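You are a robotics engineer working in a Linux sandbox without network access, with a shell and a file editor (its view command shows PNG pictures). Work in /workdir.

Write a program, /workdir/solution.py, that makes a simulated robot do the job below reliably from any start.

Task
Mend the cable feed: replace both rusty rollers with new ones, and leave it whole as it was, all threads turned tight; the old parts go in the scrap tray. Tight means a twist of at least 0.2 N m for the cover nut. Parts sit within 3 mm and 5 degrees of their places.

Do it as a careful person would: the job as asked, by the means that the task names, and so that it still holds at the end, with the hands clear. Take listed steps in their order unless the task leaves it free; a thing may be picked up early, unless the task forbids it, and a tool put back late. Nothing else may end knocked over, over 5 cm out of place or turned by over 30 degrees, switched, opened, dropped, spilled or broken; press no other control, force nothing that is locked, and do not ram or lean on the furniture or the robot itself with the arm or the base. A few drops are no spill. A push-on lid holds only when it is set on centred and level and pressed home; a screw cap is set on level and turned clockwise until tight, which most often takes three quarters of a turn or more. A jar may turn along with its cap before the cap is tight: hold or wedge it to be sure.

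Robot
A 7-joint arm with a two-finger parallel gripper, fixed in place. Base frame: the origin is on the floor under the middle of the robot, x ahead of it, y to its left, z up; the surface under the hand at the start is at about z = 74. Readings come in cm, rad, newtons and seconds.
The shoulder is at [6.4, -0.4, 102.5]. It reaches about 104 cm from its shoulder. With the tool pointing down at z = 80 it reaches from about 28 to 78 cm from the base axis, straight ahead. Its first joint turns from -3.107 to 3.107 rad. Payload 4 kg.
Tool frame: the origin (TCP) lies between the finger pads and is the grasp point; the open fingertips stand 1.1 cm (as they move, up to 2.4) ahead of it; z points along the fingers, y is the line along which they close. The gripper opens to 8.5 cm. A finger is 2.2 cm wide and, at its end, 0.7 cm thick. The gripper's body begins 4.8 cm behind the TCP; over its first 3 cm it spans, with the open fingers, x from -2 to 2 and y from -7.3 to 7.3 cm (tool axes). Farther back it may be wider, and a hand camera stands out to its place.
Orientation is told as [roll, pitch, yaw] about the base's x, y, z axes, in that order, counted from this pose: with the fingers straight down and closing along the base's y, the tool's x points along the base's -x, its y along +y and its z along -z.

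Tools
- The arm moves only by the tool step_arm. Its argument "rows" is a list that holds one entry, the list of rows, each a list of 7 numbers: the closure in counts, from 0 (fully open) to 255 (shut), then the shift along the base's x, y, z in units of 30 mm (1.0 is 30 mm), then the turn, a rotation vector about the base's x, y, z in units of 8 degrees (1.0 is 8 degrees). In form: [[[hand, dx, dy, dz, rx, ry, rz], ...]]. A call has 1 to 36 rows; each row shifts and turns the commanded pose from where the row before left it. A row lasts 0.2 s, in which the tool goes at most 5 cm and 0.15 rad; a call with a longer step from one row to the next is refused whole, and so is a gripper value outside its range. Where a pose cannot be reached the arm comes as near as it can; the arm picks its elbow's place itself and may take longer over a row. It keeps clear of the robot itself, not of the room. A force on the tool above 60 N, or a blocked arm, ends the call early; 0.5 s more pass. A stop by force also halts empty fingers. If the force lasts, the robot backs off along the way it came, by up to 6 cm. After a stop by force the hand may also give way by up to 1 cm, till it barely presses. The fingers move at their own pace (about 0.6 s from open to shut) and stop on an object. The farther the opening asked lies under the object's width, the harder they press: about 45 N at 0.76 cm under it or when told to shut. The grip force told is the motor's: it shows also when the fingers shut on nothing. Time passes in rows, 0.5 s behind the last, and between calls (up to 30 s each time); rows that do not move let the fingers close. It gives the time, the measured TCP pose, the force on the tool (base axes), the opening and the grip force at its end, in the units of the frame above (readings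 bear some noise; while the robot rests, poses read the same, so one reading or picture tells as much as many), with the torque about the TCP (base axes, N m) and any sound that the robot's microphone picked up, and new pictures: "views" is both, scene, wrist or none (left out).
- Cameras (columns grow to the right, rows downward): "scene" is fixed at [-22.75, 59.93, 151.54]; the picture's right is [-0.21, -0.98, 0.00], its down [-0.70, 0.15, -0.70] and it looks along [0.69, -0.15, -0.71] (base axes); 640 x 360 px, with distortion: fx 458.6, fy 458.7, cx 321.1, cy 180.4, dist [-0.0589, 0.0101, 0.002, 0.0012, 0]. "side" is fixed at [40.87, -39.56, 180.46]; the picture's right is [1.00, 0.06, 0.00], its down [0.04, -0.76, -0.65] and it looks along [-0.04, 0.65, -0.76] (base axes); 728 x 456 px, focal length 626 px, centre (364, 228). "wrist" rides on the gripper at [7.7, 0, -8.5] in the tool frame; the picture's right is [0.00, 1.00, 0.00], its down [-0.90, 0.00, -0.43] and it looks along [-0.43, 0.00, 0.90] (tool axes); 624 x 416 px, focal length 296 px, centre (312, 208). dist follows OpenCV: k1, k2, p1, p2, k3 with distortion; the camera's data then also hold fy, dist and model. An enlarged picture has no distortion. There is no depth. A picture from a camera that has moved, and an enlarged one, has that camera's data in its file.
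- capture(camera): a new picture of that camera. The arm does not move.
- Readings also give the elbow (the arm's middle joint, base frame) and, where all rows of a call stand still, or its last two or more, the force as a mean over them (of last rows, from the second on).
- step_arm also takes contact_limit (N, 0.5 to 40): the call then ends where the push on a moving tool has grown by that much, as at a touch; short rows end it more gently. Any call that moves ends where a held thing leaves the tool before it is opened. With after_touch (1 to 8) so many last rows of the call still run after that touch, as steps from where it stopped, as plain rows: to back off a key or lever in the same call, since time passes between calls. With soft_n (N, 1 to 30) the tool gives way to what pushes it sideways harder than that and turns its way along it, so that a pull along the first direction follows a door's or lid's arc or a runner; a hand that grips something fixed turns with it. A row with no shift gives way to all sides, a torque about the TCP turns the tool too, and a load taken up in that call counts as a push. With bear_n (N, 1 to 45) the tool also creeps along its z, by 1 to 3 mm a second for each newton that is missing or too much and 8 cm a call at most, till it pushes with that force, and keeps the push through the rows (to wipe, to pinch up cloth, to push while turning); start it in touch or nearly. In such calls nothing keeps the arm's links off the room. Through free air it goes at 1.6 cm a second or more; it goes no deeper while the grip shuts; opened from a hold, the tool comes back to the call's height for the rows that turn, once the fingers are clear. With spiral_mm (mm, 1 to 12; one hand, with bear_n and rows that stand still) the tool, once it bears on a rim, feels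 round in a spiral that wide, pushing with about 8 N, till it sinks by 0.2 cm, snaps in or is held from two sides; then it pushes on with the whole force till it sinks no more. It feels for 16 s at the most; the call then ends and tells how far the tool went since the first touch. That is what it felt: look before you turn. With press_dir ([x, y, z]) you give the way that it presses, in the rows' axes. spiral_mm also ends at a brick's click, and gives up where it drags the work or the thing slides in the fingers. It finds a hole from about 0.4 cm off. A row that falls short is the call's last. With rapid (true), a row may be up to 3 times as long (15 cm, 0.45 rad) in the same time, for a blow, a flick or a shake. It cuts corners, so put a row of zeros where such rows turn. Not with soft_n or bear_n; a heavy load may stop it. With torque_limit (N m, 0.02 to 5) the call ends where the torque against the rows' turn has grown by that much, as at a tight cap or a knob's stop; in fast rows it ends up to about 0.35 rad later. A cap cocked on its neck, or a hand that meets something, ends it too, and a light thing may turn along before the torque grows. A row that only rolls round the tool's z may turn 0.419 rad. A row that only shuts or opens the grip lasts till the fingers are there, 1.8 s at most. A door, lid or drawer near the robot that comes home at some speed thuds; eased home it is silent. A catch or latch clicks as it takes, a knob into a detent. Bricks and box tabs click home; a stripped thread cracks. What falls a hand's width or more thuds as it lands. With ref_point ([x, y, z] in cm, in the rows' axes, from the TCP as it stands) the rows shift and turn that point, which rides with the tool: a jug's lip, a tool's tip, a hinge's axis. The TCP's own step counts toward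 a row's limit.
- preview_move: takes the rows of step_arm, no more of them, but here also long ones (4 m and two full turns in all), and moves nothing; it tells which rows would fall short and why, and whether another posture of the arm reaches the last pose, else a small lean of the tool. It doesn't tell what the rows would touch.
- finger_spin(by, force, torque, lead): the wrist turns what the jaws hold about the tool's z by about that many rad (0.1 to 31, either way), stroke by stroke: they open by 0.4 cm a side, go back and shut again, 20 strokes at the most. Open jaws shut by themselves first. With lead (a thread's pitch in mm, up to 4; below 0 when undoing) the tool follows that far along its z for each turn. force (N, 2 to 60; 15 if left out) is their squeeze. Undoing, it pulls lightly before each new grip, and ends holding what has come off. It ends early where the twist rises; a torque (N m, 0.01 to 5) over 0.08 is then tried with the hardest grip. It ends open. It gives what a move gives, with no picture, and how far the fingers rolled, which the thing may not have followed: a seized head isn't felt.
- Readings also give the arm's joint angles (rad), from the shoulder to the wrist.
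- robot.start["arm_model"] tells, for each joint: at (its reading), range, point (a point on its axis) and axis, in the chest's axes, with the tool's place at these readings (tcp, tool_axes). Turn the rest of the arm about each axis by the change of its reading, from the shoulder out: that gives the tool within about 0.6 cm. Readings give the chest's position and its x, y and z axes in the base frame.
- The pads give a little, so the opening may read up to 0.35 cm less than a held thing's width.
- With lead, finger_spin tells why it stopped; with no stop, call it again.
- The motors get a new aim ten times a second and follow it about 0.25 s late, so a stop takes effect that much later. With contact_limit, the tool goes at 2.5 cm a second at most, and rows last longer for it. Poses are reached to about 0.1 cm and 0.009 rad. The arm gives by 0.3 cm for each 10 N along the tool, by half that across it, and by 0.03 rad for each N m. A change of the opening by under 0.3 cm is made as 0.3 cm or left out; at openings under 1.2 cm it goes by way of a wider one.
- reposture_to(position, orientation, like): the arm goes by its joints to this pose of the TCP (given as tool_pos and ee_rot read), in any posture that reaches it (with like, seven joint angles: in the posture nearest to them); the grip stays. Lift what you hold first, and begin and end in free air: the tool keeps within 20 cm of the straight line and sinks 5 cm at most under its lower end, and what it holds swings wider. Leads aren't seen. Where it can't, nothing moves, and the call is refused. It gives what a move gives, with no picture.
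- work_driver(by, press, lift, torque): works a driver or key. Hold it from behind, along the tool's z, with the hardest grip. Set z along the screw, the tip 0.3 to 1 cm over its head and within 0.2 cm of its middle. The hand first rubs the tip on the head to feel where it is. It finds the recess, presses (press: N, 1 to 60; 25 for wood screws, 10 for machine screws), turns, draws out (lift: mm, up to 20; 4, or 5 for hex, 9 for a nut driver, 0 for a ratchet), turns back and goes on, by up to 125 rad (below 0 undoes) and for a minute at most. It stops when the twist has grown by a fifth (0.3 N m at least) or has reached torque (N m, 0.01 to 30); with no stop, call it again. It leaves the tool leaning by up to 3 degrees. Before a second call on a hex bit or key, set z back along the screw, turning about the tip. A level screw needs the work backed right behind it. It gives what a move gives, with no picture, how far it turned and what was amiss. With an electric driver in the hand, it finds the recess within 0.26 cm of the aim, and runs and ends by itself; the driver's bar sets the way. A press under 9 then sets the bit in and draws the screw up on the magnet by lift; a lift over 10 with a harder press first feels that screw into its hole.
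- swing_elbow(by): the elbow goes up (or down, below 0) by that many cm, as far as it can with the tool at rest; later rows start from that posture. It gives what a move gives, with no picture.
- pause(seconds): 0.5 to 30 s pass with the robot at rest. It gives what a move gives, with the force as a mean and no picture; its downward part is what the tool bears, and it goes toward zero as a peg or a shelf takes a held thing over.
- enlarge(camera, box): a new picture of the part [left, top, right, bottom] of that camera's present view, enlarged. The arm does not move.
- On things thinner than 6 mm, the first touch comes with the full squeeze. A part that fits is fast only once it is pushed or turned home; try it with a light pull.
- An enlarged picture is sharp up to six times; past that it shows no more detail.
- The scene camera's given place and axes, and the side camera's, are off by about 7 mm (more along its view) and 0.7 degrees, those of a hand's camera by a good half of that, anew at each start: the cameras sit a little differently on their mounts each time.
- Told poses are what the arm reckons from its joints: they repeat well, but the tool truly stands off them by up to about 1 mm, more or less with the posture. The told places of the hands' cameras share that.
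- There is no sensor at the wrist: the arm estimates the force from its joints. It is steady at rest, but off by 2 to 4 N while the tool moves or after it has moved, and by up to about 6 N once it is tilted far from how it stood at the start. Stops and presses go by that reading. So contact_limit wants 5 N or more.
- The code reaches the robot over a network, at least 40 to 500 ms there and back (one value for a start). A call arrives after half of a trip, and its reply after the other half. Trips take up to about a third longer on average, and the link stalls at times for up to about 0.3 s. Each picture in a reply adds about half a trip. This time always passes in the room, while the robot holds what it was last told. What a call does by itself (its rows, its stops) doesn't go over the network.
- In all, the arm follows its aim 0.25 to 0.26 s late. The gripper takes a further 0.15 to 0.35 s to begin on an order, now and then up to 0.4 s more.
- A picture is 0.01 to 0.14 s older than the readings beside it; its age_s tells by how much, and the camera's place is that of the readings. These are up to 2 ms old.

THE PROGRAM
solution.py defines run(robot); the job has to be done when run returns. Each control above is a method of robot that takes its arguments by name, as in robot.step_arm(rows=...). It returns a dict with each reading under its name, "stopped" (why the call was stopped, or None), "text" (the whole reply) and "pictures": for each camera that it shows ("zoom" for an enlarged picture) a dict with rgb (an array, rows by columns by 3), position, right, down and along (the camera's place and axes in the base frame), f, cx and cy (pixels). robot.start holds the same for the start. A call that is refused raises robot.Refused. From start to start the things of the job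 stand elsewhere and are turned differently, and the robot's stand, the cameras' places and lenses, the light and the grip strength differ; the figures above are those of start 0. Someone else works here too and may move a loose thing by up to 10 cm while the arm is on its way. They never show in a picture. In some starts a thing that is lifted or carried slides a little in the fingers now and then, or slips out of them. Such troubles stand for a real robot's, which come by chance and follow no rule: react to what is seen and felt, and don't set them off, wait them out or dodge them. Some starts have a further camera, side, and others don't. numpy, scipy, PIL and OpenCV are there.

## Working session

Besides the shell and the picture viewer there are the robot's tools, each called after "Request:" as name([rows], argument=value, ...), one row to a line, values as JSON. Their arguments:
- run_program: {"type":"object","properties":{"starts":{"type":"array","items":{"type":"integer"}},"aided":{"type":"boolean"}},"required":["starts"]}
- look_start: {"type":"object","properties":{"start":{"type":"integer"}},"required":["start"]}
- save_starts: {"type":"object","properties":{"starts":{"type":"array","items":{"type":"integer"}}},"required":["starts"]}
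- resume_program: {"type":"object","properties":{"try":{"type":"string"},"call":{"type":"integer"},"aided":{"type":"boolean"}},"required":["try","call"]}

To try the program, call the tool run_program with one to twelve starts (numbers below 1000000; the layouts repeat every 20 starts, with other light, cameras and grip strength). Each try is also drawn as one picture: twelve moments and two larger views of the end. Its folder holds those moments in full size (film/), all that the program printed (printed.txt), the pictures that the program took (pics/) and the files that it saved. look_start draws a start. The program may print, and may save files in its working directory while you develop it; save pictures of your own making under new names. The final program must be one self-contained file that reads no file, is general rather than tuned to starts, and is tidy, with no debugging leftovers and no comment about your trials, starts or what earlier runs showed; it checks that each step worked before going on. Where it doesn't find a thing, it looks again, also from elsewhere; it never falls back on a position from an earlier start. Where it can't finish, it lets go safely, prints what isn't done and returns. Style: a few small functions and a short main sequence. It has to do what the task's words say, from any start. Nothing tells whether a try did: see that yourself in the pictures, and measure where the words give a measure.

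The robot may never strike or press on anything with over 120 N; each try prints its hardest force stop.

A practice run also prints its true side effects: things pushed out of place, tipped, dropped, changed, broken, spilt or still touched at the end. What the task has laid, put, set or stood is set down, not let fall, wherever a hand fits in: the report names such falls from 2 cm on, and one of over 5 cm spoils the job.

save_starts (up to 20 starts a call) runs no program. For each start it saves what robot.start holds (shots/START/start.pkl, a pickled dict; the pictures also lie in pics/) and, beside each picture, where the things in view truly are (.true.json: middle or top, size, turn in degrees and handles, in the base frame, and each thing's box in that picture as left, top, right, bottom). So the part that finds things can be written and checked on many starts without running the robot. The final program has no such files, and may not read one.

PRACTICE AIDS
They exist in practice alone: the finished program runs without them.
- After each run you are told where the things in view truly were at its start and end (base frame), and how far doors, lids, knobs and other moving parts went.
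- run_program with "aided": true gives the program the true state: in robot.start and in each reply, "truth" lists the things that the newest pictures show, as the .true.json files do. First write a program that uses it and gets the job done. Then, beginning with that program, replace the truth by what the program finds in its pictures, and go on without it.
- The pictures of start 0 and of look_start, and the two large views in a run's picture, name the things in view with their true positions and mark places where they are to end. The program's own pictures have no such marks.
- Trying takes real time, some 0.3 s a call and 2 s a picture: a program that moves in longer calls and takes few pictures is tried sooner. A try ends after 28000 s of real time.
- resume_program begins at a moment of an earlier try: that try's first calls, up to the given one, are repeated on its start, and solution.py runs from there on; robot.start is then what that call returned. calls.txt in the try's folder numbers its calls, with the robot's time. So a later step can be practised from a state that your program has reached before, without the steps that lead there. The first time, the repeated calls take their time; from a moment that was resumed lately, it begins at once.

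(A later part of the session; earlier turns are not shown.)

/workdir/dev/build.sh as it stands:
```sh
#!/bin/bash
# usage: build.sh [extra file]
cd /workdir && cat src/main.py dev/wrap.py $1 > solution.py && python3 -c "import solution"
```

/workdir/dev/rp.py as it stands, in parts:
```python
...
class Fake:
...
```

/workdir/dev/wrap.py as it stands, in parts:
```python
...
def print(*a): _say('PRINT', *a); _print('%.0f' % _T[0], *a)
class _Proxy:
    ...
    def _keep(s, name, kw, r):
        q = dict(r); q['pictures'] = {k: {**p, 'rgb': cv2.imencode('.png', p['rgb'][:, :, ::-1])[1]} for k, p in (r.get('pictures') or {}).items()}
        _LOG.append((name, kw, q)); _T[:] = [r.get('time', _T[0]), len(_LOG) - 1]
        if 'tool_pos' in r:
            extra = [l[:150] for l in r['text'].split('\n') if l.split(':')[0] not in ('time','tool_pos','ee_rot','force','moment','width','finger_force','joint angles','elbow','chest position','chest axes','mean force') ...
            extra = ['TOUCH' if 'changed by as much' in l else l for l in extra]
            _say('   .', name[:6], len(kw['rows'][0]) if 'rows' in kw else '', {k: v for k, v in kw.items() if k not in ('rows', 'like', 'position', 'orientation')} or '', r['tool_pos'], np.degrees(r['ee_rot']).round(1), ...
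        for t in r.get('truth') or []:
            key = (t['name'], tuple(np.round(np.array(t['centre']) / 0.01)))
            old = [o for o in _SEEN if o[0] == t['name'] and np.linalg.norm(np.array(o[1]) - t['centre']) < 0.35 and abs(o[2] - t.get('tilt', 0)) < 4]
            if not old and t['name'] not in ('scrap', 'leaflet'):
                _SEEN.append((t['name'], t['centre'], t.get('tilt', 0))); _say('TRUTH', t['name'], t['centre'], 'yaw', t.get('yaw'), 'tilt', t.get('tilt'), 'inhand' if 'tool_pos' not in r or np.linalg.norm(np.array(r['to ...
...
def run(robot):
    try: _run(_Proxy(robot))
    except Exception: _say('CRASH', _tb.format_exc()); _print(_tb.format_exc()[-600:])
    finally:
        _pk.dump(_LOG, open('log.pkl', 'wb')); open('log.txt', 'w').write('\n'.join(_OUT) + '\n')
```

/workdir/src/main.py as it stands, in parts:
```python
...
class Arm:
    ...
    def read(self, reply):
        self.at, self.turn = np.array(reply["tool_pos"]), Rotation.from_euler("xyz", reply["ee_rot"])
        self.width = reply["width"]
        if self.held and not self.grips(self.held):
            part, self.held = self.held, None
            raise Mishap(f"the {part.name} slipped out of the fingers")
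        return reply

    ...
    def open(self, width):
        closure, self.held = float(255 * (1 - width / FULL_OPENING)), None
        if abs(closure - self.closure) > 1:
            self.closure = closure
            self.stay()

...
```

```bash
cd /workdir && sed -n 420,830p src/main.py
```

```text
    def is_loose(self, point):
        """Whether a thing seen here lies on the bench, rather than on the feed or in the background."""
        return self.headroom(point[None])[0] > 0 and (abs(self.local(point)[:2]) > PLATE_HALF_SIZE + 0.6).any()

    def clear_yaw(self, point):
        """The yaw that keeps fingers, hand and camera clearest of the things around a point."""
        twists = np.arange(-150, 151, 10)
        turns = yawed(easy_yaw(point) + twists[:, None]).as_matrix().transpose(0, 2, 1)
        fingers = np.maximum(1.0 - self.room(point + FINGER_OUTLINE @ turns, point), 0).sum(1)
        hand = np.maximum(2.0 - self.headroom(point + HAND_OUTLINE @ turns), 0).sum(1)
        return easy_yaw(point) + twists[(2 * fingers + hand + 0.02 * abs(twists)).argmin()]

    def parking(self, part, near):
        """A bare place for a part, on the robot's side of the feed and close to a point."""
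        ends = np.outer([-4.5, 0, 4.5] if part is COVER else [0], self.turn.apply([1, 0, 0]))
        room = self.room(self.grid[:, :, None] + ends).min(2)
        handy = (self.local(self.grid)[..., 1] < 0) & (abs(apart(self.grid, SHOULDER) - 50) < 17)
        merit = np.where(handy & (room > 3.6), np.minimum(room, 5.5) - 0.08 * apart(self.grid, near), -np.inf)
        if not np.isfinite(merit.max()):
            raise Mishap(f"there is no free place for the {part.name}")
        return self.grid.reshape(-1, 3)[merit.argmax()] + part.height * UP

    def tray(self, view):
        """The middle, yaw and size of the largest green patch on the bench, or None."""
        grid = plane_grid(self.origin + TRAY_RIM * UP, self.HALF, 0.2)
        green = ndimage.binary_opening(is_green(view.colours(grid)), iterations=2)
        labels, count = ndimage.label(ndimage.binary_dilation(green, iterations=8))
        areas = np.bincount(labels[green], minlength=count + 1)
        if areas.max() < 300:
            return None
        middle, size, yaw = cv2.minAreaRect(np.float32(grid[green & (labels == areas.argmax())][:, :2]))
        return self.above(middle, TRAY_FLOOR), yaw + 90 * (size[1] > size[0]), np.sort(size)[::-1]


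# ---------------------------------------------------------------- the job

class Job:
    def __init__(self, robot):
        self.robot, self.arm, self.bench = robot, Arm(robot), None
        self.tray_place, self.pins, self.scrapped, self.tight = None, [], [], set()

    # ------------------------------------------------ getting about and looking

    def travel(self, point, yaw, height=TRAVEL_HEIGHT):
        """Goes over a point. Behind the feed stands the leaflet, so long ways and turns pass in front of it."""
        arm, bench = self.arm, self.bench
        goal = bench.above(point, height)
        if arm.at[2] < min(goal[2], bench.origin[2] + TRAVEL_HEIGHT) - 0.5:
            arm.go(bench.above(arm.at, TRAVEL_HEIGHT), arm.yaw)
        if apart(goal, arm.at) > 3 or abs(nearest_angle(yaw - arm.yaw, 0)) > 20:
            for end, end_yaw in ((arm.at, arm.yaw), (goal, yaw)):
                u, v, end_height = bench.local(end)
                if v > 3:
                    arm.go(bench.point(u, 0, end_height), end_yaw)
        arm.go(goal, yaw)

    def look(self):
        view = self.arm.look()
        if not self.arm.held:
            self.bench.note(view)
        return view

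    def survey(self):
        """Yields views that together cover the bench: first one round, then more from other places."""
        for u, v, twist in ((0, -2, 0), (-18, -2, -90), (18, -2, 90), (-15, -8, 0), (15, -8, 0),
                            (-28, 0, -60), (6, -6, -90), (-6, -6, 90), (26, 0, 60)):
            self.travel(self.bench.point(u, v, 0), self.bench.yaw + twist, SURVEY_HEIGHT)
            yield self.look()

    def loose(self, view, part, around, reach):
        return [top for top in spot(view, part, self.bench.above(around, part.height), reach)
                if self.bench.is_loose(top)]

    def seated(self, part, top, yaw, within=0.25):
        """Whether the part is seen at this place on the feed."""
        self.travel(top, yaw)
        return bool(spot(self.look(), part, top, within))

    def likely_places(self, part):
        while self.bench.last_seen[part]:
            yield self.bench.last_seen[part].pop()
        for view in self.survey():
            yield from self.loose(view, part, self.bench.origin, 45)

    def find(self, part):
        """Looks for a part on the bench until it is seen from right above; returns its top and a yaw to take it."""
        for place in self.likely_places(part):
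            self.travel(place, self.bench.yaw if part is COVER else self.bench.clear_yaw(place))
            view = self.look()
            for top in self.loose(view, part, place, 12):
                return standing_pose(view, part, top, self.bench.yaw if part is COVER else self.bench.clear_yaw(top))
        raise Mishap(f"no {part.name} is to be seen on the bench")

    def tray_places(self):
        for _ in range(3):
            if self.tray_place is not None:
                yield self.tray_place
        for view in self.survey():
            tray = self.bench.tray(view)
            if tray:
                yield tray[:2]

    def find_tray(self):
        """Looks at the whole tray from above and notes what lies in it; returns its middle and yaw."""
        for middle, yaw in self.tray_places():
            yaw = nearest_angle(yaw, easy_yaw(middle), 180)
            self.travel(middle + yawed(yaw).apply([4, 0, 0]), yaw, 20)
            view = self.look()
            tray = self.bench.tray(view)
            self.tray_place = tray and tray[:2]
            if tray and (abs(tray[2] - TRAY_SIZE - 0.3) < 1.2).all():
                middle, yaw = self.tray_place
                self.scrapped = [top for top in spot(view, RUSTY, middle + RUSTY.height * UP, 7)
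                                 if (abs(yawed(-yaw).apply(top - middle)[:2]) < TRAY_SIZE / 2).all()]
                return middle, nearest_angle(yaw, easy_yaw(middle), 180)
        raise Mishap("the scrap tray is not to be seen")

    # ------------------------------------------------ taking and putting

    def straddle(self, part, top, yaw, gap):
        """Lowers the open fingers round a part from above it."""
        grip = top + part.grip * UP
        self.arm.open(part.width + gap)
        self.arm.move(grip + 2.2 * UP, upright(grip, yaw))
        if self.arm.feel(grip, upright(grip, yaw)):
            raise Mishap(f"the fingers met something over the {part.name}")

    def lift(self, part):
        """Draws a gripped part straight up out of its seat. Tells whether it came free."""
        stuck = self.arm.move(self.arm.at + (part.depth + 0.8) * UP, pace=0.4, contact_limit=12)
        if not self.arm.grips(part):
            raise Mishap(f"the {part.name} slipped out of the fingers")
        self.arm.held = None if stuck else part
        return not stuck

    def take(self, part, top, yaw, gap):
        self.straddle(part, top, yaw, gap)
        self.arm.shut(part)
        if not self.lift(part):
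            raise Mishap(f"the {part.name} did not come free")

    def pick(self, part):
        """Takes a part from the bench. It may have been moved, so the last look is from close by."""
        for _ in range(TRIES):
            self.arm.open(part.width + 1.6)
            top, yaw = self.find(part)
            self.travel(top, yaw)
            self.arm.go(top + (part.grip + 4.5) * UP, yaw)
            view = self.arm.look()
            for close in spot(view, part, top, 1.5):
                return self.take(part, *standing_pose(view, part, close, yaw), gap=1.6)
            self.bench.last_seen[part].append(top)
        raise Mishap(f"the {part.name} is not where it was seen")

    def lower(self, top, yaw, depth, hold):
        """Lowers the held part, level, till it touches. Returns the TCP's height at which it is home."""
        offset, tilt = hold
        turn = yawed(yaw) * tilt.inv()
        home = top - turn.apply(offset)
        self.arm.move(home + (depth + 1.6) * UP, turn)
        self.arm.move(home + (depth + 0.6) * UP, turn)
        self.arm.feel(self.arm.at - (depth + 0.9) * UP)
        return home[2]

    def set_down(self, top, yaw):
        """Stands the held part on the bench or in the tray."""
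        part = self.arm.held
        self.travel(top, yaw)
        hold = self.arm.hold()
        home = self.lower(top, yaw, 0.4 if hold else 1.5, hold or (-part.grip * UP, LEVEL))
        if self.arm.at[2] > home + (0.7 if hold else 2.0):
            raise Mishap(f"something is in the way of the {part.name}")
        self.arm.open(part.width + 1.0)

    def park(self):
        part = self.arm.held
        top = self.bench.parking(part, self.arm.at)
        self.bench.bare &= apart(self.bench.grid, top) > part.width / 2
        self.set_down(top, self.bench.yaw if part is COVER else self.bench.clear_yaw(top))
        self.bench.last_seen[part].append(top)
        self.travel(top, self.arm.yaw)
        self.look()

    def fit(self, part, top, yaw):
        """Fetches a part and slides it onto its pin or studs."""
        self.pick(part)
        self.travel(top, yaw)
        hold = self.arm.hold()
        if not hold or abs(hold[0][0]) > 0.7 or hold[1].apply(UP)[2] < np.cos(np.radians(7)):
            raise Mishap(f"the {part.name} sits askew in the fingers")
        home = self.lower(top, yaw, part.depth, hold)
        if self.arm.at[2] > home + 0.3:
            self.arm.stay(3, bear_n=8, spiral_mm=4)
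        if abs(self.arm.at[2] - home) > 0.35:
            raise Mishap(f"the {part.name} did not slide home")
        self.arm.open(part.width + 0.8)

    def let_go(self, height=TRAVEL_HEIGHT):
        """Puts down whatever the hand holds and raises it clear."""
        for _ in range(3):
            try:
                if self.arm.held:
                    self.park()
                self.arm.open(max(self.arm.width + 0.8, 3.4) if self.arm.closure == 255 else self.arm.width)
                if self.bench:
                    self.travel(self.arm.at, self.arm.yaw, height)
                return
            except (Mishap, self.robot.Refused) as mishap:
                print("While letting go:", mishap)

    # ------------------------------------------------ the steps

    def glimpse_feed(self):
        """Sweeps the camera over the bench till it sees two nuts with the cover's boss between them."""
        bearing = red_bearing(self.robot.start)
        for swing, radius in ((0, 55), (0, 45), (20, 50), (-20, 50), (45, 45), (-45, 45)):
            place = at_height(SHOULDER + yawed(bearing + swing).apply([radius, 0, 0]), ROUGH_BENCH_Z + 35)
            self.arm.unwind(place)
            view = self.arm.look()
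            for nuts in combinations(spot(view, NUT, at_height(place, ROUGH_BENCH_Z + STUD_HEIGHT), 40), 2):
                boss = np.mean(nuts, axis=0) + (COVER_HEIGHT - STUD_HEIGHT) * UP
                if abs(apart(*nuts) - 2 * STUD_U) < 0.8 and spot(view, COVER, boss, 1):
                    return np.array(nuts)
        raise Mishap("the feed is not to be seen")

    def find_feed(self):
        """Finds the studs and calibrates the hand camera on them, from all sides, two heights and leaning."""
        arm, studs, sightings = self.arm, self.glimpse_feed(), []
        rough = Bench(studs)
        for twist, lean, over in ((0, 0, 17), (-120, 0, 8), (-45, 0, 6), (0, -22, 8), (0, 22, 8), (45, 0, 6), (120, 0, 8)):
            turn = yawed(rough.yaw + twist) * Rotation.from_euler("x", lean, degrees=True)
            arm.move(studs.mean(0) + turn.apply(over * UP), turn)
            view = arm.look()
            for index, stud in enumerate(studs):
                for top in spot(view, NUT, stud, 2):
                    sightings.append((arm.at, arm.turn.as_quat(), (stud_tip(view, top) - view.position) @ view.axes, index))
        self.bench = Bench(arm.calibrate(sightings, studs))

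    def find_supplies(self):
        """Maps the bench and notes the tray and the new rollers."""
        rollers = self.bench.last_seen[ROLLER]
        for count, view in enumerate(self.survey(), 1):
            for top in self.loose(view, ROLLER, self.bench.origin, 45):
                if all(apart(top, known) > 2.5 for known in rollers):
                    rollers.append(top)
            tray = self.bench.tray(view)
            if tray and (self.tray_place is None or tray[2].prod() > 0.9 * TRAY_SIZE.prod()):
                self.tray_place = tray[:2]
            if count >= 3 and len(rollers) >= 2 and self.tray_place:
                return
        raise Mishap("the tray or the new rollers are not to be seen")

    def stud(self, side):
        return self.bench.point(side * STUD_U, 0, STUD_HEIGHT)

    def nut_on(self, side):
        return self.seated(NUT, self.stud(side) + 0.3 * UP, self.bench.yaw, within=0.6)

    def nut_top(self, side):
        """Looks how high the nut stands on its stud."""
        stud = self.stud(side)
        self.travel(stud, self.arm.yaw)
        view = self.look()
        for seen in spot(view, NUT, stud, 0.8):
            seen, _ = standing_pose(view, NUT, seen, 0)
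            ray = seen - view.position
            return at_height(stud, stud[2] + ray[2] * (stud - seen)[:2] @ ray[:2] / (ray[:2] @ ray[:2]))
        raise Mishap("there is no nut on the stud")

    def regrip_nut(self, stud, twist):
        self.arm.open(NUT.width + 0.85)
        self.arm.roll(easy_yaw(stud) + twist - self.arm.yaw)
        if apart(self.arm.at, stud) > 0.06:
            self.arm.move(at_height(stud, self.arm.at[2]), yawed(self.arm.yaw))
        self.arm.shut(NUT)

    def remove_nut(self, side):
        stud, rise = self.stud(side), THREAD_PITCH * STROKE / 360
        self.travel(stud, easy_yaw(stud) - STROKE / 2)
        self.straddle(NUT, self.nut_top(side), self.arm.yaw, gap=0.85)
        self.arm.shut(NUT)
        for stroke in range(1, 14):
            self.arm.roll(STROKE, rise)
            if stroke * rise > THREAD_LENGTH and self.lift(NUT):
                return self.park()
            self.regrip_nut(stud, -STROKE / 2)
        raise Mishap("the nut did not come off")

    def remove_cover(self):
        top = self.bench.point(0, 0, COVER_HEIGHT)
        self.travel(top, self.bench.yaw)
        self.take(COVER, top, self.bench.yaw, gap=1.4)
        self.park()

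    def cover_on(self):
        return self.seated(COVER, self.bench.point(0, 0, COVER_HEIGHT), self.bench.yaw)

    def find_rusty(self):
        middle = self.bench.point(0, 0, ROLLER_HEIGHT)
        for twist in (0, 50, -50):
            self.travel(middle + yawed(self.bench.yaw + twist).apply([3, 0, 0]), self.bench.yaw + twist)
            view = self.look()
            self.pins = [standing_pose(view, RUSTY, top, 0)[0] for top in spot(view, RUSTY, middle, 3)]
            if len(self.pins) == 2:
                return
        raise Mishap("two rusty rollers are not to be seen")

    def pin_pose(self, index):
        """A roller's place, and the yaw at which the fingers pass its neighbours."""
        top = self.pins[index]
        return top, nearest_angle(heading(top - self.bench.origin), easy_yaw(top), 180)

    def scrap_roller(self, index):
        if self.seated(RUSTY, *self.pin_pose(index), within=0.6):
            self.take(RUSTY, *self.pin_pose(index), gap=0.75)
        else:
            self.pick(RUSTY)
        middle, yaw = self.find_tray()
        slots = middle + yawed(yaw).apply([(x, 0, RUSTY.height) for x in (-2.5, 2.5, -4.2, 4.2)])
        self.set_down(max(slots, key=lambda slot: min([4.5] + [apart(slot, top) for top in self.scrapped])), yaw)

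    def in_tray(self, count):
        self.find_tray()
        return len(self.scrapped) >= count

    def tighten_nut(self, side):
        """Runs the nut down with long strokes of the wrist, then turns it tight against a torque limit."""
        arm, stud = self.arm, self.stud(side)
        self.travel(stud, easy_yaw(stud) + STROKE / 2)
        self.straddle(NUT, self.nut_top(side), arm.yaw, gap=0.85)
        for _ in range(7):
            self.regrip_nut(stud, STROKE / 2)
            if arm.roll(-STROKE, -THREAD_PITCH * STROKE / 360, torque_limit=TIGHT_TORQUE):
                break
        self.regrip_nut(stud, 0)
        for _ in range(3):
            reply = arm.read(self.robot.finger_spin(by=12, force=30, lead=10 * THREAD_PITCH, torque=TIGHT_TORQUE))
            arm.closure = 255 * (1 - arm.width / FULL_OPENING)
            if "rose to the torque" in reply["text"]:
                return self.tight.add(side)
        raise Mishap("the nut did not come tight")

    def nut_tight(self, side):
        return side in self.tight and self.nut_top(side)[2] < self.stud(side)[2] + THREAD_LENGTH / 2

    def steps(self):
        """Each step's name, its action, and the check that it has worked (None: the action checks itself)."""
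        yield "find the feed", self.find_feed, None
        yield "find the tray and the new rollers", self.find_supplies, None
        for side in (-1, 1):
            yield "take off a nut", partial(self.remove_nut, side), lambda side=side: not self.nut_on(side)
        yield "take off the cover", self.remove_cover, lambda: not self.cover_on()
        yield "find the rusty rollers", self.find_rusty, None
        for index in (0, 1):
            yield "scrap a rusty roller", partial(self.scrap_roller, index), partial(self.in_tray, index + 1)
        for index in (0, 1):
            yield ("fit a new roller", lambda index=index: self.fit(ROLLER, *self.pin_pose(index)),
                   lambda index=index: self.seated(ROLLER, *self.pin_pose(index)))
        yield ("fit the cover", lambda: self.fit(COVER, self.bench.point(0, 0, COVER_HEIGHT), self.bench.yaw),
               self.cover_on)
        for side in (-1, 1):
            yield ("put on a nut", lambda side=side: self.fit(NUT, self.stud(side) + THREAD_LENGTH * UP, self.bench.yaw),
                   partial(self.nut_on, side))
            yield "tighten a nut", partial(self.tighten_nut, side), partial(self.nut_tight, side)

    def achieve(self, name, action, check):
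        """Repeats an action till its check holds."""
        for _ in range(TRIES):
            try:
                try:
                    action()
                    if check is None:
                        return True
                except (Mishap, self.robot.Refused) as mishap:
                    print(f"{name}: {mishap}")
                    self.let_go()
                if check and check():
                    return True
            except (Mishap, self.robot.Refused) as mishap:
                print(f"{name}: {mishap}")
        return False


def run(robot):
    job = Job(robot)
    steps = list(job.steps())
    while steps and job.achieve(*steps[0]):
        steps.pop(0)
    job.let_go(SURVEY_HEIGHT)
    print("Not done: " + ", ".join(name for name, *_ in steps) if steps else "The feed is mended.")
```

```bash
cd /workdir && python3 - <<'E'
s=open('dev/wrap.py').read()
s=s.replace("""            key = (t['name'], tuple(np.round(np.array(t['centre']) / 0.01)))
""","""            if 'centre' not in t: continue
""")
open('dev/wrap.py','w').write(s)
E
bash dev/build.sh && mkdir -p tmp/w && cd tmp/w && time python3 - <<'E'
import sys
sys.path[:0]=['/workdir','/workdir/dev']
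import rp, solution
f=rp.Fake('013_start1',upto=60)
try: solution.run(f)
except rp.End: pass
print(open('log.txt').read()[:2500])
E
```

```text
   0.0 #0    . start   [45.81, 4.39, 111.53] [ 0.  -0.1  0. ] F [0.0, 0.0, 0.0] Mz 0.0 w 8.52 0.0
   0.0 #0 TRUTH feed roller [57.4, 33.2, 74.8] yaw -162.0 tilt 0 
   0.0 #0 TRUTH feed roller [24.8, 48.4, 74.8] yaw 0.0 tilt 0 
   0.0 #0 TRUTH feed cover [45.6, 38.5, 80.9] yaw -45.0 tilt 0 
   0.0 #0 TRUTH cover nut [41.9, 42.2, 80.9] yaw -45.0 tilt 0 
   0.0 #0 TRUTH cover nut [49.3, 34.9, 80.9] yaw -45.0 tilt 0 
   0.0 #0 TRUTH rusty roller [43.5, 39.1, 78.2] yaw -45.0 tilt 0 
   0.0 #0 TRUTH rusty roller [46.2, 36.5, 78.2] yaw -45.0 tilt 0 
   0.0 #0 TRUTH scrap tray [60.1, 17.8, 75.4] yaw -32.0 tilt 0 
   0.0 #0 red_bearing -> 42.05
   7.8 #1    . repost   [46.87, 36.8, 108.99] [   0.2   -0.2 -137.9] F [-0.5, -0.9, 0.0] Mz 0.2 w 8.52 0.2
   8.7 #2    . step_a 1 {'views': 'wrist'} [46.86, 36.8, 109.01] [   0.1   -0.2 -137.9] F [-0.6, -1.0, 0.0] Mz 0.19 w 8.52 0.1
   8.7 #2 TRUTH feed roller [47.1, 40.1, 78.2] yaw -45.0 tilt 0 
   8.7 #2 spot nut [46.84 36.84 81.68] 40 -> ([49.44 35.44 81.68],[42.14 42.74 81.68])
   8.7 #2 spot cover [45.79 39.09 82.4 ] 1 -> ([45.97 38.97 82.4 ])
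   8.7 #2 glimpse_feed -> [[49.44 35.44 81.68] [42.14 42.74 81.68]]
  10.7 #3    . step_a 3  [45.71, 39.15, 98.65] [  -0.4    0.1 -134.9] F [0.3, 0.6, 1.6] Mz 0.03 w 8.52 0.0
  11.6 #4    . step_a 1 {'views': 'wrist'} [45.75, 39.12, 98.68] [  -0.4    0.2 -135. ] F [0.3, 1.0, 1.5] Mz 0.05 w 8.52 0.1
  11.6 #4 spot nut [49.44 35.44 81.68] 2 -> ([49.44 35.44 81.68])
  11.6 #4 spot nut [42.14 42.74 81.68] 2 -> ([42.08 42.74 81.68])
  15.9 #5    . step_a 17  [45.75, 39.12, 89.65] [  0.3   0.1 105. ] F [-0.9, -0.4, 1.2] Mz 0.05 w 8.52 0.1
  16.8 #6    . step_a 1 {'views': 'wrist'} [45.86, 39.13, 89.65] [  0.3   0.1 104.9] F [-1.3, -0.6, 0.9] Mz 0.11 w 8.52 0.0
  16.8 #6 spot nut [49.44 35.44 81.68] 2 -> ([49.56 34.6  81.68])
  16.8 #6 spot nut [42.14 42.74 81.68] 2 -> ([42.26 41.9  81.68])
  19.9 #7    . step_a 11  [45.8, 38.99, 87.7] [  0.2  -0.2 179.9] F [0.3, -0.7, 0.9] Mz 0.13 w 8.52 0.0
  20.9 #8    . step_a 1 {'views': 'wrist'} [45.77, 39.03, 87.72] [  0.2  -0.2 179.8] F [0.2, -0.9, 0.9] Mz 0.14 w 8.52 0.0
  20.9 #8 spot nut [49.44 35.44 81.68] 2 -> ([49.68 35.14 81.68])
  20.9 #8 spot nut [42.14 42.74 81.68] 2 -> ([42.38 42.38 81.68])
  23.1 #9    . step_a 7  [47.84, 37.0, 89.09] [ -22.     0.3 -134.7] F [-0.1, -1.2, 1.2] Mz -0.18 w 8.52 0.0
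  24.1 #10    . step_a 1 {'views': 'wrist'} [47.89, 37.0, 89.1] [ -22.     0.2 -134.8] F [-0.1, -0.9, 1.5] Mz -0.16 w 8.52 0.1
  24.1 #10 s
real	0m6.385s
user	0m4.844s
sys	0m0.411s
```

Request:
run_program(starts=[7,9,11,12,13,14,15,16,19,21], aided=true)

```text
start 7: the program ran to its end; ended at 790 s after 386 calls; force stops 0; side effects: none; picture: runs/015_start7/film.png
truly, at the start (base frame, cm): feed roller middle [45.4, 24.0, 74.8], turned 118.0 degrees; feed roller middle [34.8, 27.7, 74.8], turned 109.0 degrees; feed cover middle [42.1, 35.0, 80.9], turned -45.0 degrees; cover nut middle [38.4, 38.7, 80.9], turned -45.0 degrees; cover nut middle [45.7, 31.3, 80.9], turned -45.0 degrees; rusty roller middle [40.0, 35.6, 78.2], turned -45.0 degrees; rusty roller middle [42.6, 32.9, 78.2], turned -45.0 degrees; scrap top [59.2, 15.6, 74.4], turned -31.0 degrees
truly, at the end (base frame, cm): feed roller middle [43.6, 36.5, 78.2], turned -45.0 degrees; feed roller middle [42.7, 33.0, 78.2], turned 152.0 degrees; feed roller middle [40.0, 35.6, 78.2], turned 50.0 degrees; feed cover middle [42.1, 35.1, 80.9], turned -45.0 degrees; cover nut middle [45.7, 31.3, 80.9], turned -149.0 degrees; cover nut middle [38.4, 38.7, 80.9], turned -132.0 degrees; rusty roller middle [57.1, 16.8, 75.2], turned -61.0 degrees; rusty roller middle [61.5, 14.4, 75.2], turned -180.0 degrees; scrap top [59.2, 15.6, 74.4], turned -31.0 degrees; leaflet middle [56.1, 49.1, 87.3], turned -45.0 degrees; scrap tray middle [59.2, 15.6, 75.4], turned -31.0 degrees
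790 The feed is mended.

start 9: the program ran to its end; ended at 932 s after 412 calls; force stops 0; side effects: none; picture: runs/015_start9/film.png
truly, at the start (base frame, cm): feed roller middle [43.6, 36.5, 78.2], turned -45.0 degrees; feed roller middle [33.1, 34.2, 74.8], turned -80.0 degrees; feed roller middle [31.4, 50.1, 74.8], turned -24.0 degrees; feed cover middle [42.1, 35.0, 80.9], turned -45.0 degrees; cover nut middle [38.4, 38.7, 80.9], turned -45.0 degrees; cover nut middle [45.7, 31.3, 80.9], turned -45.0 degrees; rusty roller middle [40.0, 35.6, 78.2], turned -45.0 degrees; rusty roller middle [42.6, 32.9, 78.2], turned -45.0 degrees; scrap top [57.1, 19.1, 74.4], turned -28.0 degrees; leaflet middle [62.4, 42.6, 87.3], turned -46.0 degrees; scrap tray middle [57.1, 19.1, 75.4], turned -28.0 degrees
truly, at the end (base frame, cm): feed roller middle [43.6, 36.5, 78.2], turned -45.0 degrees; feed roller middle [40.0, 35.6, 78.2], turned -137.0 degrees; feed roller middle [42.6, 32.9, 78.2], turned 17.0 degrees; feed cover middle [42.1, 35.1, 80.9], turned -45.0 degrees; cover nut middle [45.7, 31.3, 80.9], turned -160.0 degrees; cover nut middle [38.4, 38.7, 80.9], turned -140.0 degrees; rusty roller middle [55.0, 20.3, 75.2], turned -59.0 degrees; rusty roller middle [59.3, 17.9, 75.2], turned -177.0 degrees; scrap top [57.1, 19.1, 74.4], turned -28.0 degrees; leaflet middle [62.4, 42.6, 87.3], turned -46.0 degrees; scrap tray middle [57.1, 19.1, 75.4], turned -28.0 degrees
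302 take off the cover: something is in the way of the cover
311 While letting go: something is in the way of the cover
320 While letting go: something is in the way of the cover
327 While letting go: the cover slipped out of the fingers
932 The feed is mended.

start 11: the program ran to its end; ended at 876 s after 418 calls; force stops 0; side effects: none; picture: runs/015_start11/film.png
truly, at the start (base frame, cm): feed roller middle [40.0, 40.1, 78.2], turned -45.0 degrees; feed roller middle [33.7, 26.6, 74.8], turned 162.0 degrees; feed roller middle [26.5, 52.4, 74.8], turned -134.0 degrees; feed cover middle [38.5, 38.5, 80.9], turned -45.0 degrees; cover nut middle [34.9, 42.2, 80.9], turned -45.0 degrees; cover nut middle [42.2, 34.9, 80.9], turned -45.0 degrees; rusty roller middle [36.5, 39.1, 78.2], turned -45.0 degrees; rusty roller middle [39.1, 36.5, 78.2], turned -45.0 degrees; scrap top [59.8, 18.6, 74.4], turned -35.0 degrees; scrap tray middle [59.8, 18.6, 75.4], turned -35.0 degrees
truly, at the end (base frame, cm): feed roller middle [40.0, 40.1, 78.2], turned -45.0 degrees; feed roller middle [36.5, 39.1, 78.2], turned 105.0 degrees; feed roller middle [39.1, 36.4, 78.2], turned -98.0 degrees; feed cover middle [38.5, 38.5, 80.9], turned -44.0 degrees; cover nut middle [42.2, 34.9, 80.9], turned -152.0 degrees; cover nut middle [34.9, 42.2, 80.9], turned -138.0 degrees; rusty roller middle [57.8, 19.9, 75.2], turned -67.0 degrees; rusty roller middle [62.0, 17.0, 75.2], turned 176.0 degrees; scrap top [59.8, 18.6, 74.4], turned -35.0 degrees; leaflet middle [50.7, 53.5, 87.3], turned -44.0 degrees; scrap tray middle [59.8, 18.6, 75.4], turned -35.0 degrees
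516 put on a nut: the nut sits askew in the fingers
876 The feed is mended.

start 12: the program ran to its end; ended at 766 s after 374 calls; force stops 0; side effects: none; picture: runs/015_start12/film.png
truly, at the start (base frame, cm): feed roller middle [37.5, 46.1, 74.8], turned -106.0 degrees; feed roller middle [35.6, 56.0, 74.8], turned 68.0 degrees; feed cover middle [49.1, 42.1, 80.9], turned -45.0 degrees; cover nut middle [45.5, 45.8, 80.9], turned -45.0 degrees; cover nut middle [52.8, 38.4, 80.9], turned -45.0 degrees; rusty roller middle [47.1, 42.6, 78.2], turned -45.0 degrees; rusty roller middle [49.7, 40.0, 78.2], turned -45.0 degrees; scrap top [60.6, 26.0, 74.4], turned 36.0 degrees
truly, at the end (base frame, cm): feed roller middle [50.7, 43.6, 78.2], turned -45.0 degrees; feed roller middle [49.7, 40.0, 78.2], turned -17.0 degrees; feed roller middle [47.1, 42.6, 78.2], turned -6.0 degrees; feed cover middle [49.2, 42.1, 80.9], turned -45.0 degrees; cover nut middle [52.8, 38.4, 80.9], turned -147.0 degrees; cover nut middle [45.5, 45.8, 80.9], turned -136.0 degrees; rusty roller middle [62.6, 27.5, 75.2], turned 3.0 degrees; rusty roller middle [58.6, 24.5, 75.2], turned -114.0 degrees; scrap top [60.6, 26.0, 74.4], turned 36.0 degrees; leaflet middle [64.5, 54.6, 87.3], turned -45.0 degrees; scrap tray middle [60.6, 26.0, 75.4], turned 36.0 degrees
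766 The feed is mended.

start 13: the program ran to its end; ended at 735 s after 408 calls; force stops 0; side effects: none; picture: runs/015_start13/film.png
truly, at the start (base frame, cm): feed roller middle [36.3, 44.0, 74.8], turned 152.0 degrees; feed roller middle [50.4, 46.8, 74.8], turned -161.0 degrees; feed cover middle [56.2, 35.0, 80.9], turned -45.0 degrees; cover nut middle [52.5, 38.7, 80.9], turned -45.0 degrees; cover nut middle [59.9, 31.3, 80.9], turned -45.0 degrees; rusty roller middle [54.1, 35.6, 78.2], turned -45.0 degrees; rusty roller middle [56.8, 32.9, 78.2], turned -45.0 degrees; scrap top [68.2, 18.2, 74.4], turned -62.0 degrees; scrap tray middle [68.2, 18.2, 75.4], turned -62.0 degrees
truly, at the end (base frame, cm): feed roller middle [57.7, 36.5, 78.2], turned -45.0 degrees; feed roller middle [56.7, 32.9, 78.2], turned -159.0 degrees; feed roller middle [54.2, 35.5, 78.2], turned 136.0 degrees; feed cover middle [56.2, 35.1, 80.9], turned -45.0 degrees; cover nut middle [52.5, 38.7, 80.9], turned -137.0 degrees; cover nut middle [54.9, 27.9, 74.7], turned -105.0 degrees; rusty roller middle [67.0, 20.4, 75.2], turned -93.0 degrees; rusty roller middle [69.5, 16.0, 75.2], turned 150.0 degrees; scrap top [68.2, 18.2, 74.4], turned -62.0 degrees; leaflet middle [70.3, 49.1, 87.3], turned -45.0 degrees; scrap tray middle [68.2, 18.2, 75.4], turned -62.0 degrees
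281 take off a nut: the nut slipped out of the fingers
412 fit a new roller: the new roller slipped out of the fingers
657 put on a nut: the fingers met something over the nut
674 put on a nut: the fingers met something over the nut
692 put on a nut: the fingers met something over the nut
711 put on a nut: the fingers met something over the nut
728 put on a nut: the fingers met something over the nut
735 Not done: put on a nut, tighten a nut

start 14: the program ran to its end; ended at 798 s after 381 calls; force stops 0; side effects: none; picture: runs/015_start14/film.png
truly, at the start (base frame, cm): feed roller middle [54.2, 47.1, 78.2], turned -45.0 degrees; feed roller middle [45.1, 58.9, 74.8], turned -135.0 degrees; feed roller middle [40.6, 41.0, 74.8], turned -23.0 degrees; feed cover middle [52.7, 45.6, 80.9], turned -45.0 degrees; cover nut middle [49.0, 49.3, 80.9], turned -45.0 degrees; cover nut middle [56.3, 41.9, 80.9], turned -45.0 degrees; rusty roller middle [50.6, 46.2, 78.2], turned -45.0 degrees; rusty roller middle [53.2, 43.5, 78.2], turned -45.0 degrees; scrap top [64.8, 27.9, 74.4], turned -44.0 degrees; scrap tray middle [64.8, 27.9, 75.4], turned -44.0 degrees
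truly, at the end (base frame, cm): feed roller middle [54.2, 47.1, 78.2], turned -45.0 degrees; feed roller middle [53.2, 43.6, 78.2], turned -106.0 degrees; feed roller middle [50.6, 46.2, 78.2], turned -88.0 degrees; feed cover middle [52.7, 45.7, 80.9], turned -45.0 degrees; cover nut middle [56.3, 41.9, 80.9], turned -124.0 degrees; cover nut middle [49.0, 49.3, 80.9], turned -138.0 degrees; rusty roller middle [63.2, 29.6, 75.2], turned -76.0 degrees; rusty roller middle [66.7, 26.0, 75.2], turned 166.0 degrees; scrap top [64.8, 27.9, 74.4], turned -44.0 degrees; leaflet middle [66.7, 58.8, 87.3], turned -44.0 degrees; scrap tray middle [64.8, 27.9, 75.4], turned -44.0 degrees
798 The feed is mended.

start 15: the program ran to its end; ended at 807 s after 395 calls; force stops 0; side effects: none; picture: runs/015_start15/film.png
truly, at the start (base frame, cm): feed roller middle [40.1, 33.0, 78.2], turned -45.0 degrees; feed roller middle [23.1, 34.2, 74.8], turned -94.0 degrees; feed roller middle [16.7, 49.1, 74.8], turned 108.0 degrees; feed cover middle [38.5, 31.5, 80.9], turned -45.0 degrees; cover nut middle [34.9, 35.1, 80.9], turned -45.0 degrees; cover nut middle [42.2, 27.8, 80.9], turned -45.0 degrees; rusty roller middle [36.5, 32.0, 78.2], turned -45.0 degrees; rusty roller middle [39.1, 29.4, 78.2], turned -45.0 degrees; scrap top [49.8, 16.0, 74.4], turned -65.0 degrees; leaflet middle [51.8, 46.4, 87.3], turned -44.0 degrees; scrap tray middle [49.8, 16.0, 75.4], turned -65.0 degrees
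truly, at the end (base frame, cm): feed roller middle [40.1, 33.0, 78.2], turned -45.0 degrees; feed roller middle [36.5, 32.0, 78.2], turned -171.0 degrees; feed roller middle [39.1, 29.4, 78.2], turned 135.0 degrees; feed cover middle [38.6, 31.5, 80.9], turned -45.0 degrees; cover nut middle [42.2, 27.8, 80.9], turned -139.0 degrees; cover nut middle [34.9, 35.1, 80.9], turned -135.0 degrees; rusty roller middle [48.8, 18.3, 75.2], turned -98.0 degrees; rusty roller middle [50.8, 13.7, 75.2], turned 145.0 degrees; scrap top [49.8, 16.0, 74.4], turned -65.0 degrees; leaflet middle [51.8, 46.4, 87.3], turned -44.0 degrees; scrap tray middle [49.8, 16.0, 75.4], turned -65.0 degrees
181 take off a nut: the fingers met something over the nut
807 The feed is mended.

start 16: the program ran to its end; ended at 868 s after 395 calls; force stops 0; side effects: none; picture: runs/015_start16/film.png
truly, at the start (base frame, cm): feed roller middle [51.0, 26.0, 74.8], turned 81.0 degrees; feed roller middle [36.6, 38.3, 74.8], turned -7.0 degrees; feed cover middle [52.7, 38.5, 80.9], turned -45.0 degrees; cover nut middle [49.0, 42.2, 80.9], turned -45.0 degrees; cover nut middle [56.3, 34.9, 80.9], turned -45.0 degrees; rusty roller middle [50.6, 39.1, 78.2], turned -45.0 degrees; rusty roller middle [53.2, 36.5, 78.2], turned -45.0 degrees; scrap top [67.0, 16.3, 74.4], turned -71.0 degrees; leaflet middle [65.0, 54.0, 87.3], turned -47.0 degrees
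truly, at the end (base frame, cm): feed roller middle [54.2, 40.1, 78.2], turned -45.0 degrees; feed roller middle [50.6, 39.1, 78.2], turned 38.0 degrees; feed roller middle [53.2, 36.4, 78.2], turned 46.0 degrees; feed cover middle [52.8, 38.5, 80.9], turned -45.0 degrees; cover nut middle [49.0, 42.2, 80.9], turned -147.0 degrees; cover nut middle [56.3, 34.9, 80.9], turned -73.0 degrees; rusty roller middle [66.4, 18.7, 75.2], turned -102.0 degrees; rusty roller middle [67.8, 13.9, 75.2], turned 141.0 degrees; scrap top [67.0, 16.3, 74.4], turned -71.0 degrees; leaflet middle [65.0, 54.0, 87.3], turned -47.0 degrees; scrap tray middle [67.0, 16.3, 75.4], turned -71.0 degrees
485 put on a nut: the fingers did not close on the nut
868 The feed is mended.

start 19: the program ran to its end; ended at 801 s after 383 calls; force stops 0; side effects: none; picture: runs/015_start19/film.png
truly, at the start (base frame, cm): feed roller middle [53.1, 25.0, 74.8], turned -9.0 degrees; feed roller middle [44.6, 33.3, 74.8], turned -61.0 degrees; feed cover middle [56.2, 35.0, 80.9], turned -45.0 degrees; cover nut middle [52.5, 38.7, 80.9], turned -45.0 degrees; cover nut middle [59.9, 31.3, 80.9], turned -45.0 degrees; rusty roller middle [54.1, 35.6, 78.2], turned -45.0 degrees; rusty roller middle [56.8, 32.9, 78.2], turned -45.0 degrees; scrap top [75.1, 14.5, 74.4], turned -50.0 degrees; scrap tray middle [75.1, 14.5, 75.4], turned -50.0 degrees
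truly, at the end (base frame, cm): feed roller middle [57.7, 36.5, 78.2], turned -45.0 degrees; feed roller middle [56.7, 32.9, 78.2], turned 68.0 degrees; feed roller middle [54.1, 35.6, 78.2], turned -115.0 degrees; feed cover middle [56.2, 35.1, 80.9], turned -45.0 degrees; cover nut middle [59.9, 31.3, 80.9], turned -96.0 degrees; cover nut middle [52.5, 38.7, 80.9], turned -126.0 degrees; rusty roller middle [76.6, 12.6, 75.2], turned -83.0 degrees; rusty roller middle [73.7, 16.5, 75.2], turned 160.0 degrees; scrap top [75.1, 14.5, 74.4], turned -50.0 degrees; leaflet middle [69.5, 49.2, 87.3], turned -45.0 degrees; scrap tray middle [75.1, 14.5, 75.4], turned -50.0 degrees
801 The feed is mended.

start 21: the program ran to its end; ended at 748 s after 384 calls; force stops 0; side effects: none; picture: runs/015_start21/film.png
truly, at the start (base frame, cm): feed roller middle [57.4, 33.2, 74.8], turned -162.0 degrees; feed roller middle [24.8, 48.4, 74.8], turned 0.0 degrees; feed cover middle [45.6, 38.5, 80.9], turned -45.0 degrees; cover nut middle [41.9, 42.2, 80.9], turned -45.0 degrees; cover nut middle [49.3, 34.9, 80.9], turned -45.0 degrees; rusty roller middle [43.5, 39.1, 78.2], turned -45.0 degrees; rusty roller middle [46.2, 36.5, 78.2], turned -45.0 degrees; scrap top [60.1, 17.8, 74.4], turned -32.0 degrees; scrap tray middle [60.1, 17.8, 75.4], turned -32.0 degrees
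truly, at the end (base frame, cm): feed roller middle [47.1, 40.1, 78.2], turned -45.0 degrees; feed roller middle [43.5, 39.1, 78.2], turned 1.0 degrees; feed roller middle [46.1, 36.5, 78.2], turned 36.0 degrees; feed cover middle [45.6, 38.6, 80.9], turned -45.0 degrees; cover nut middle [49.3, 34.9, 80.9], turned -147.0 degrees; cover nut middle [41.9, 42.2, 80.9], turned -134.0 degrees; rusty roller middle [58.1, 19.2, 75.2], turned -63.0 degrees; rusty roller middle [62.3, 16.5, 75.2], turned 179.0 degrees; scrap top [60.1, 17.8, 74.4], turned -32.0 degrees; leaflet middle [59.6, 52.2, 87.3], turned -46.0 degrees; scrap tray middle [60.1, 17.8, 75.4], turned -32.0 degrees
0 find the feed: it found no way there; nothing moved
748 The feed is mended.
```

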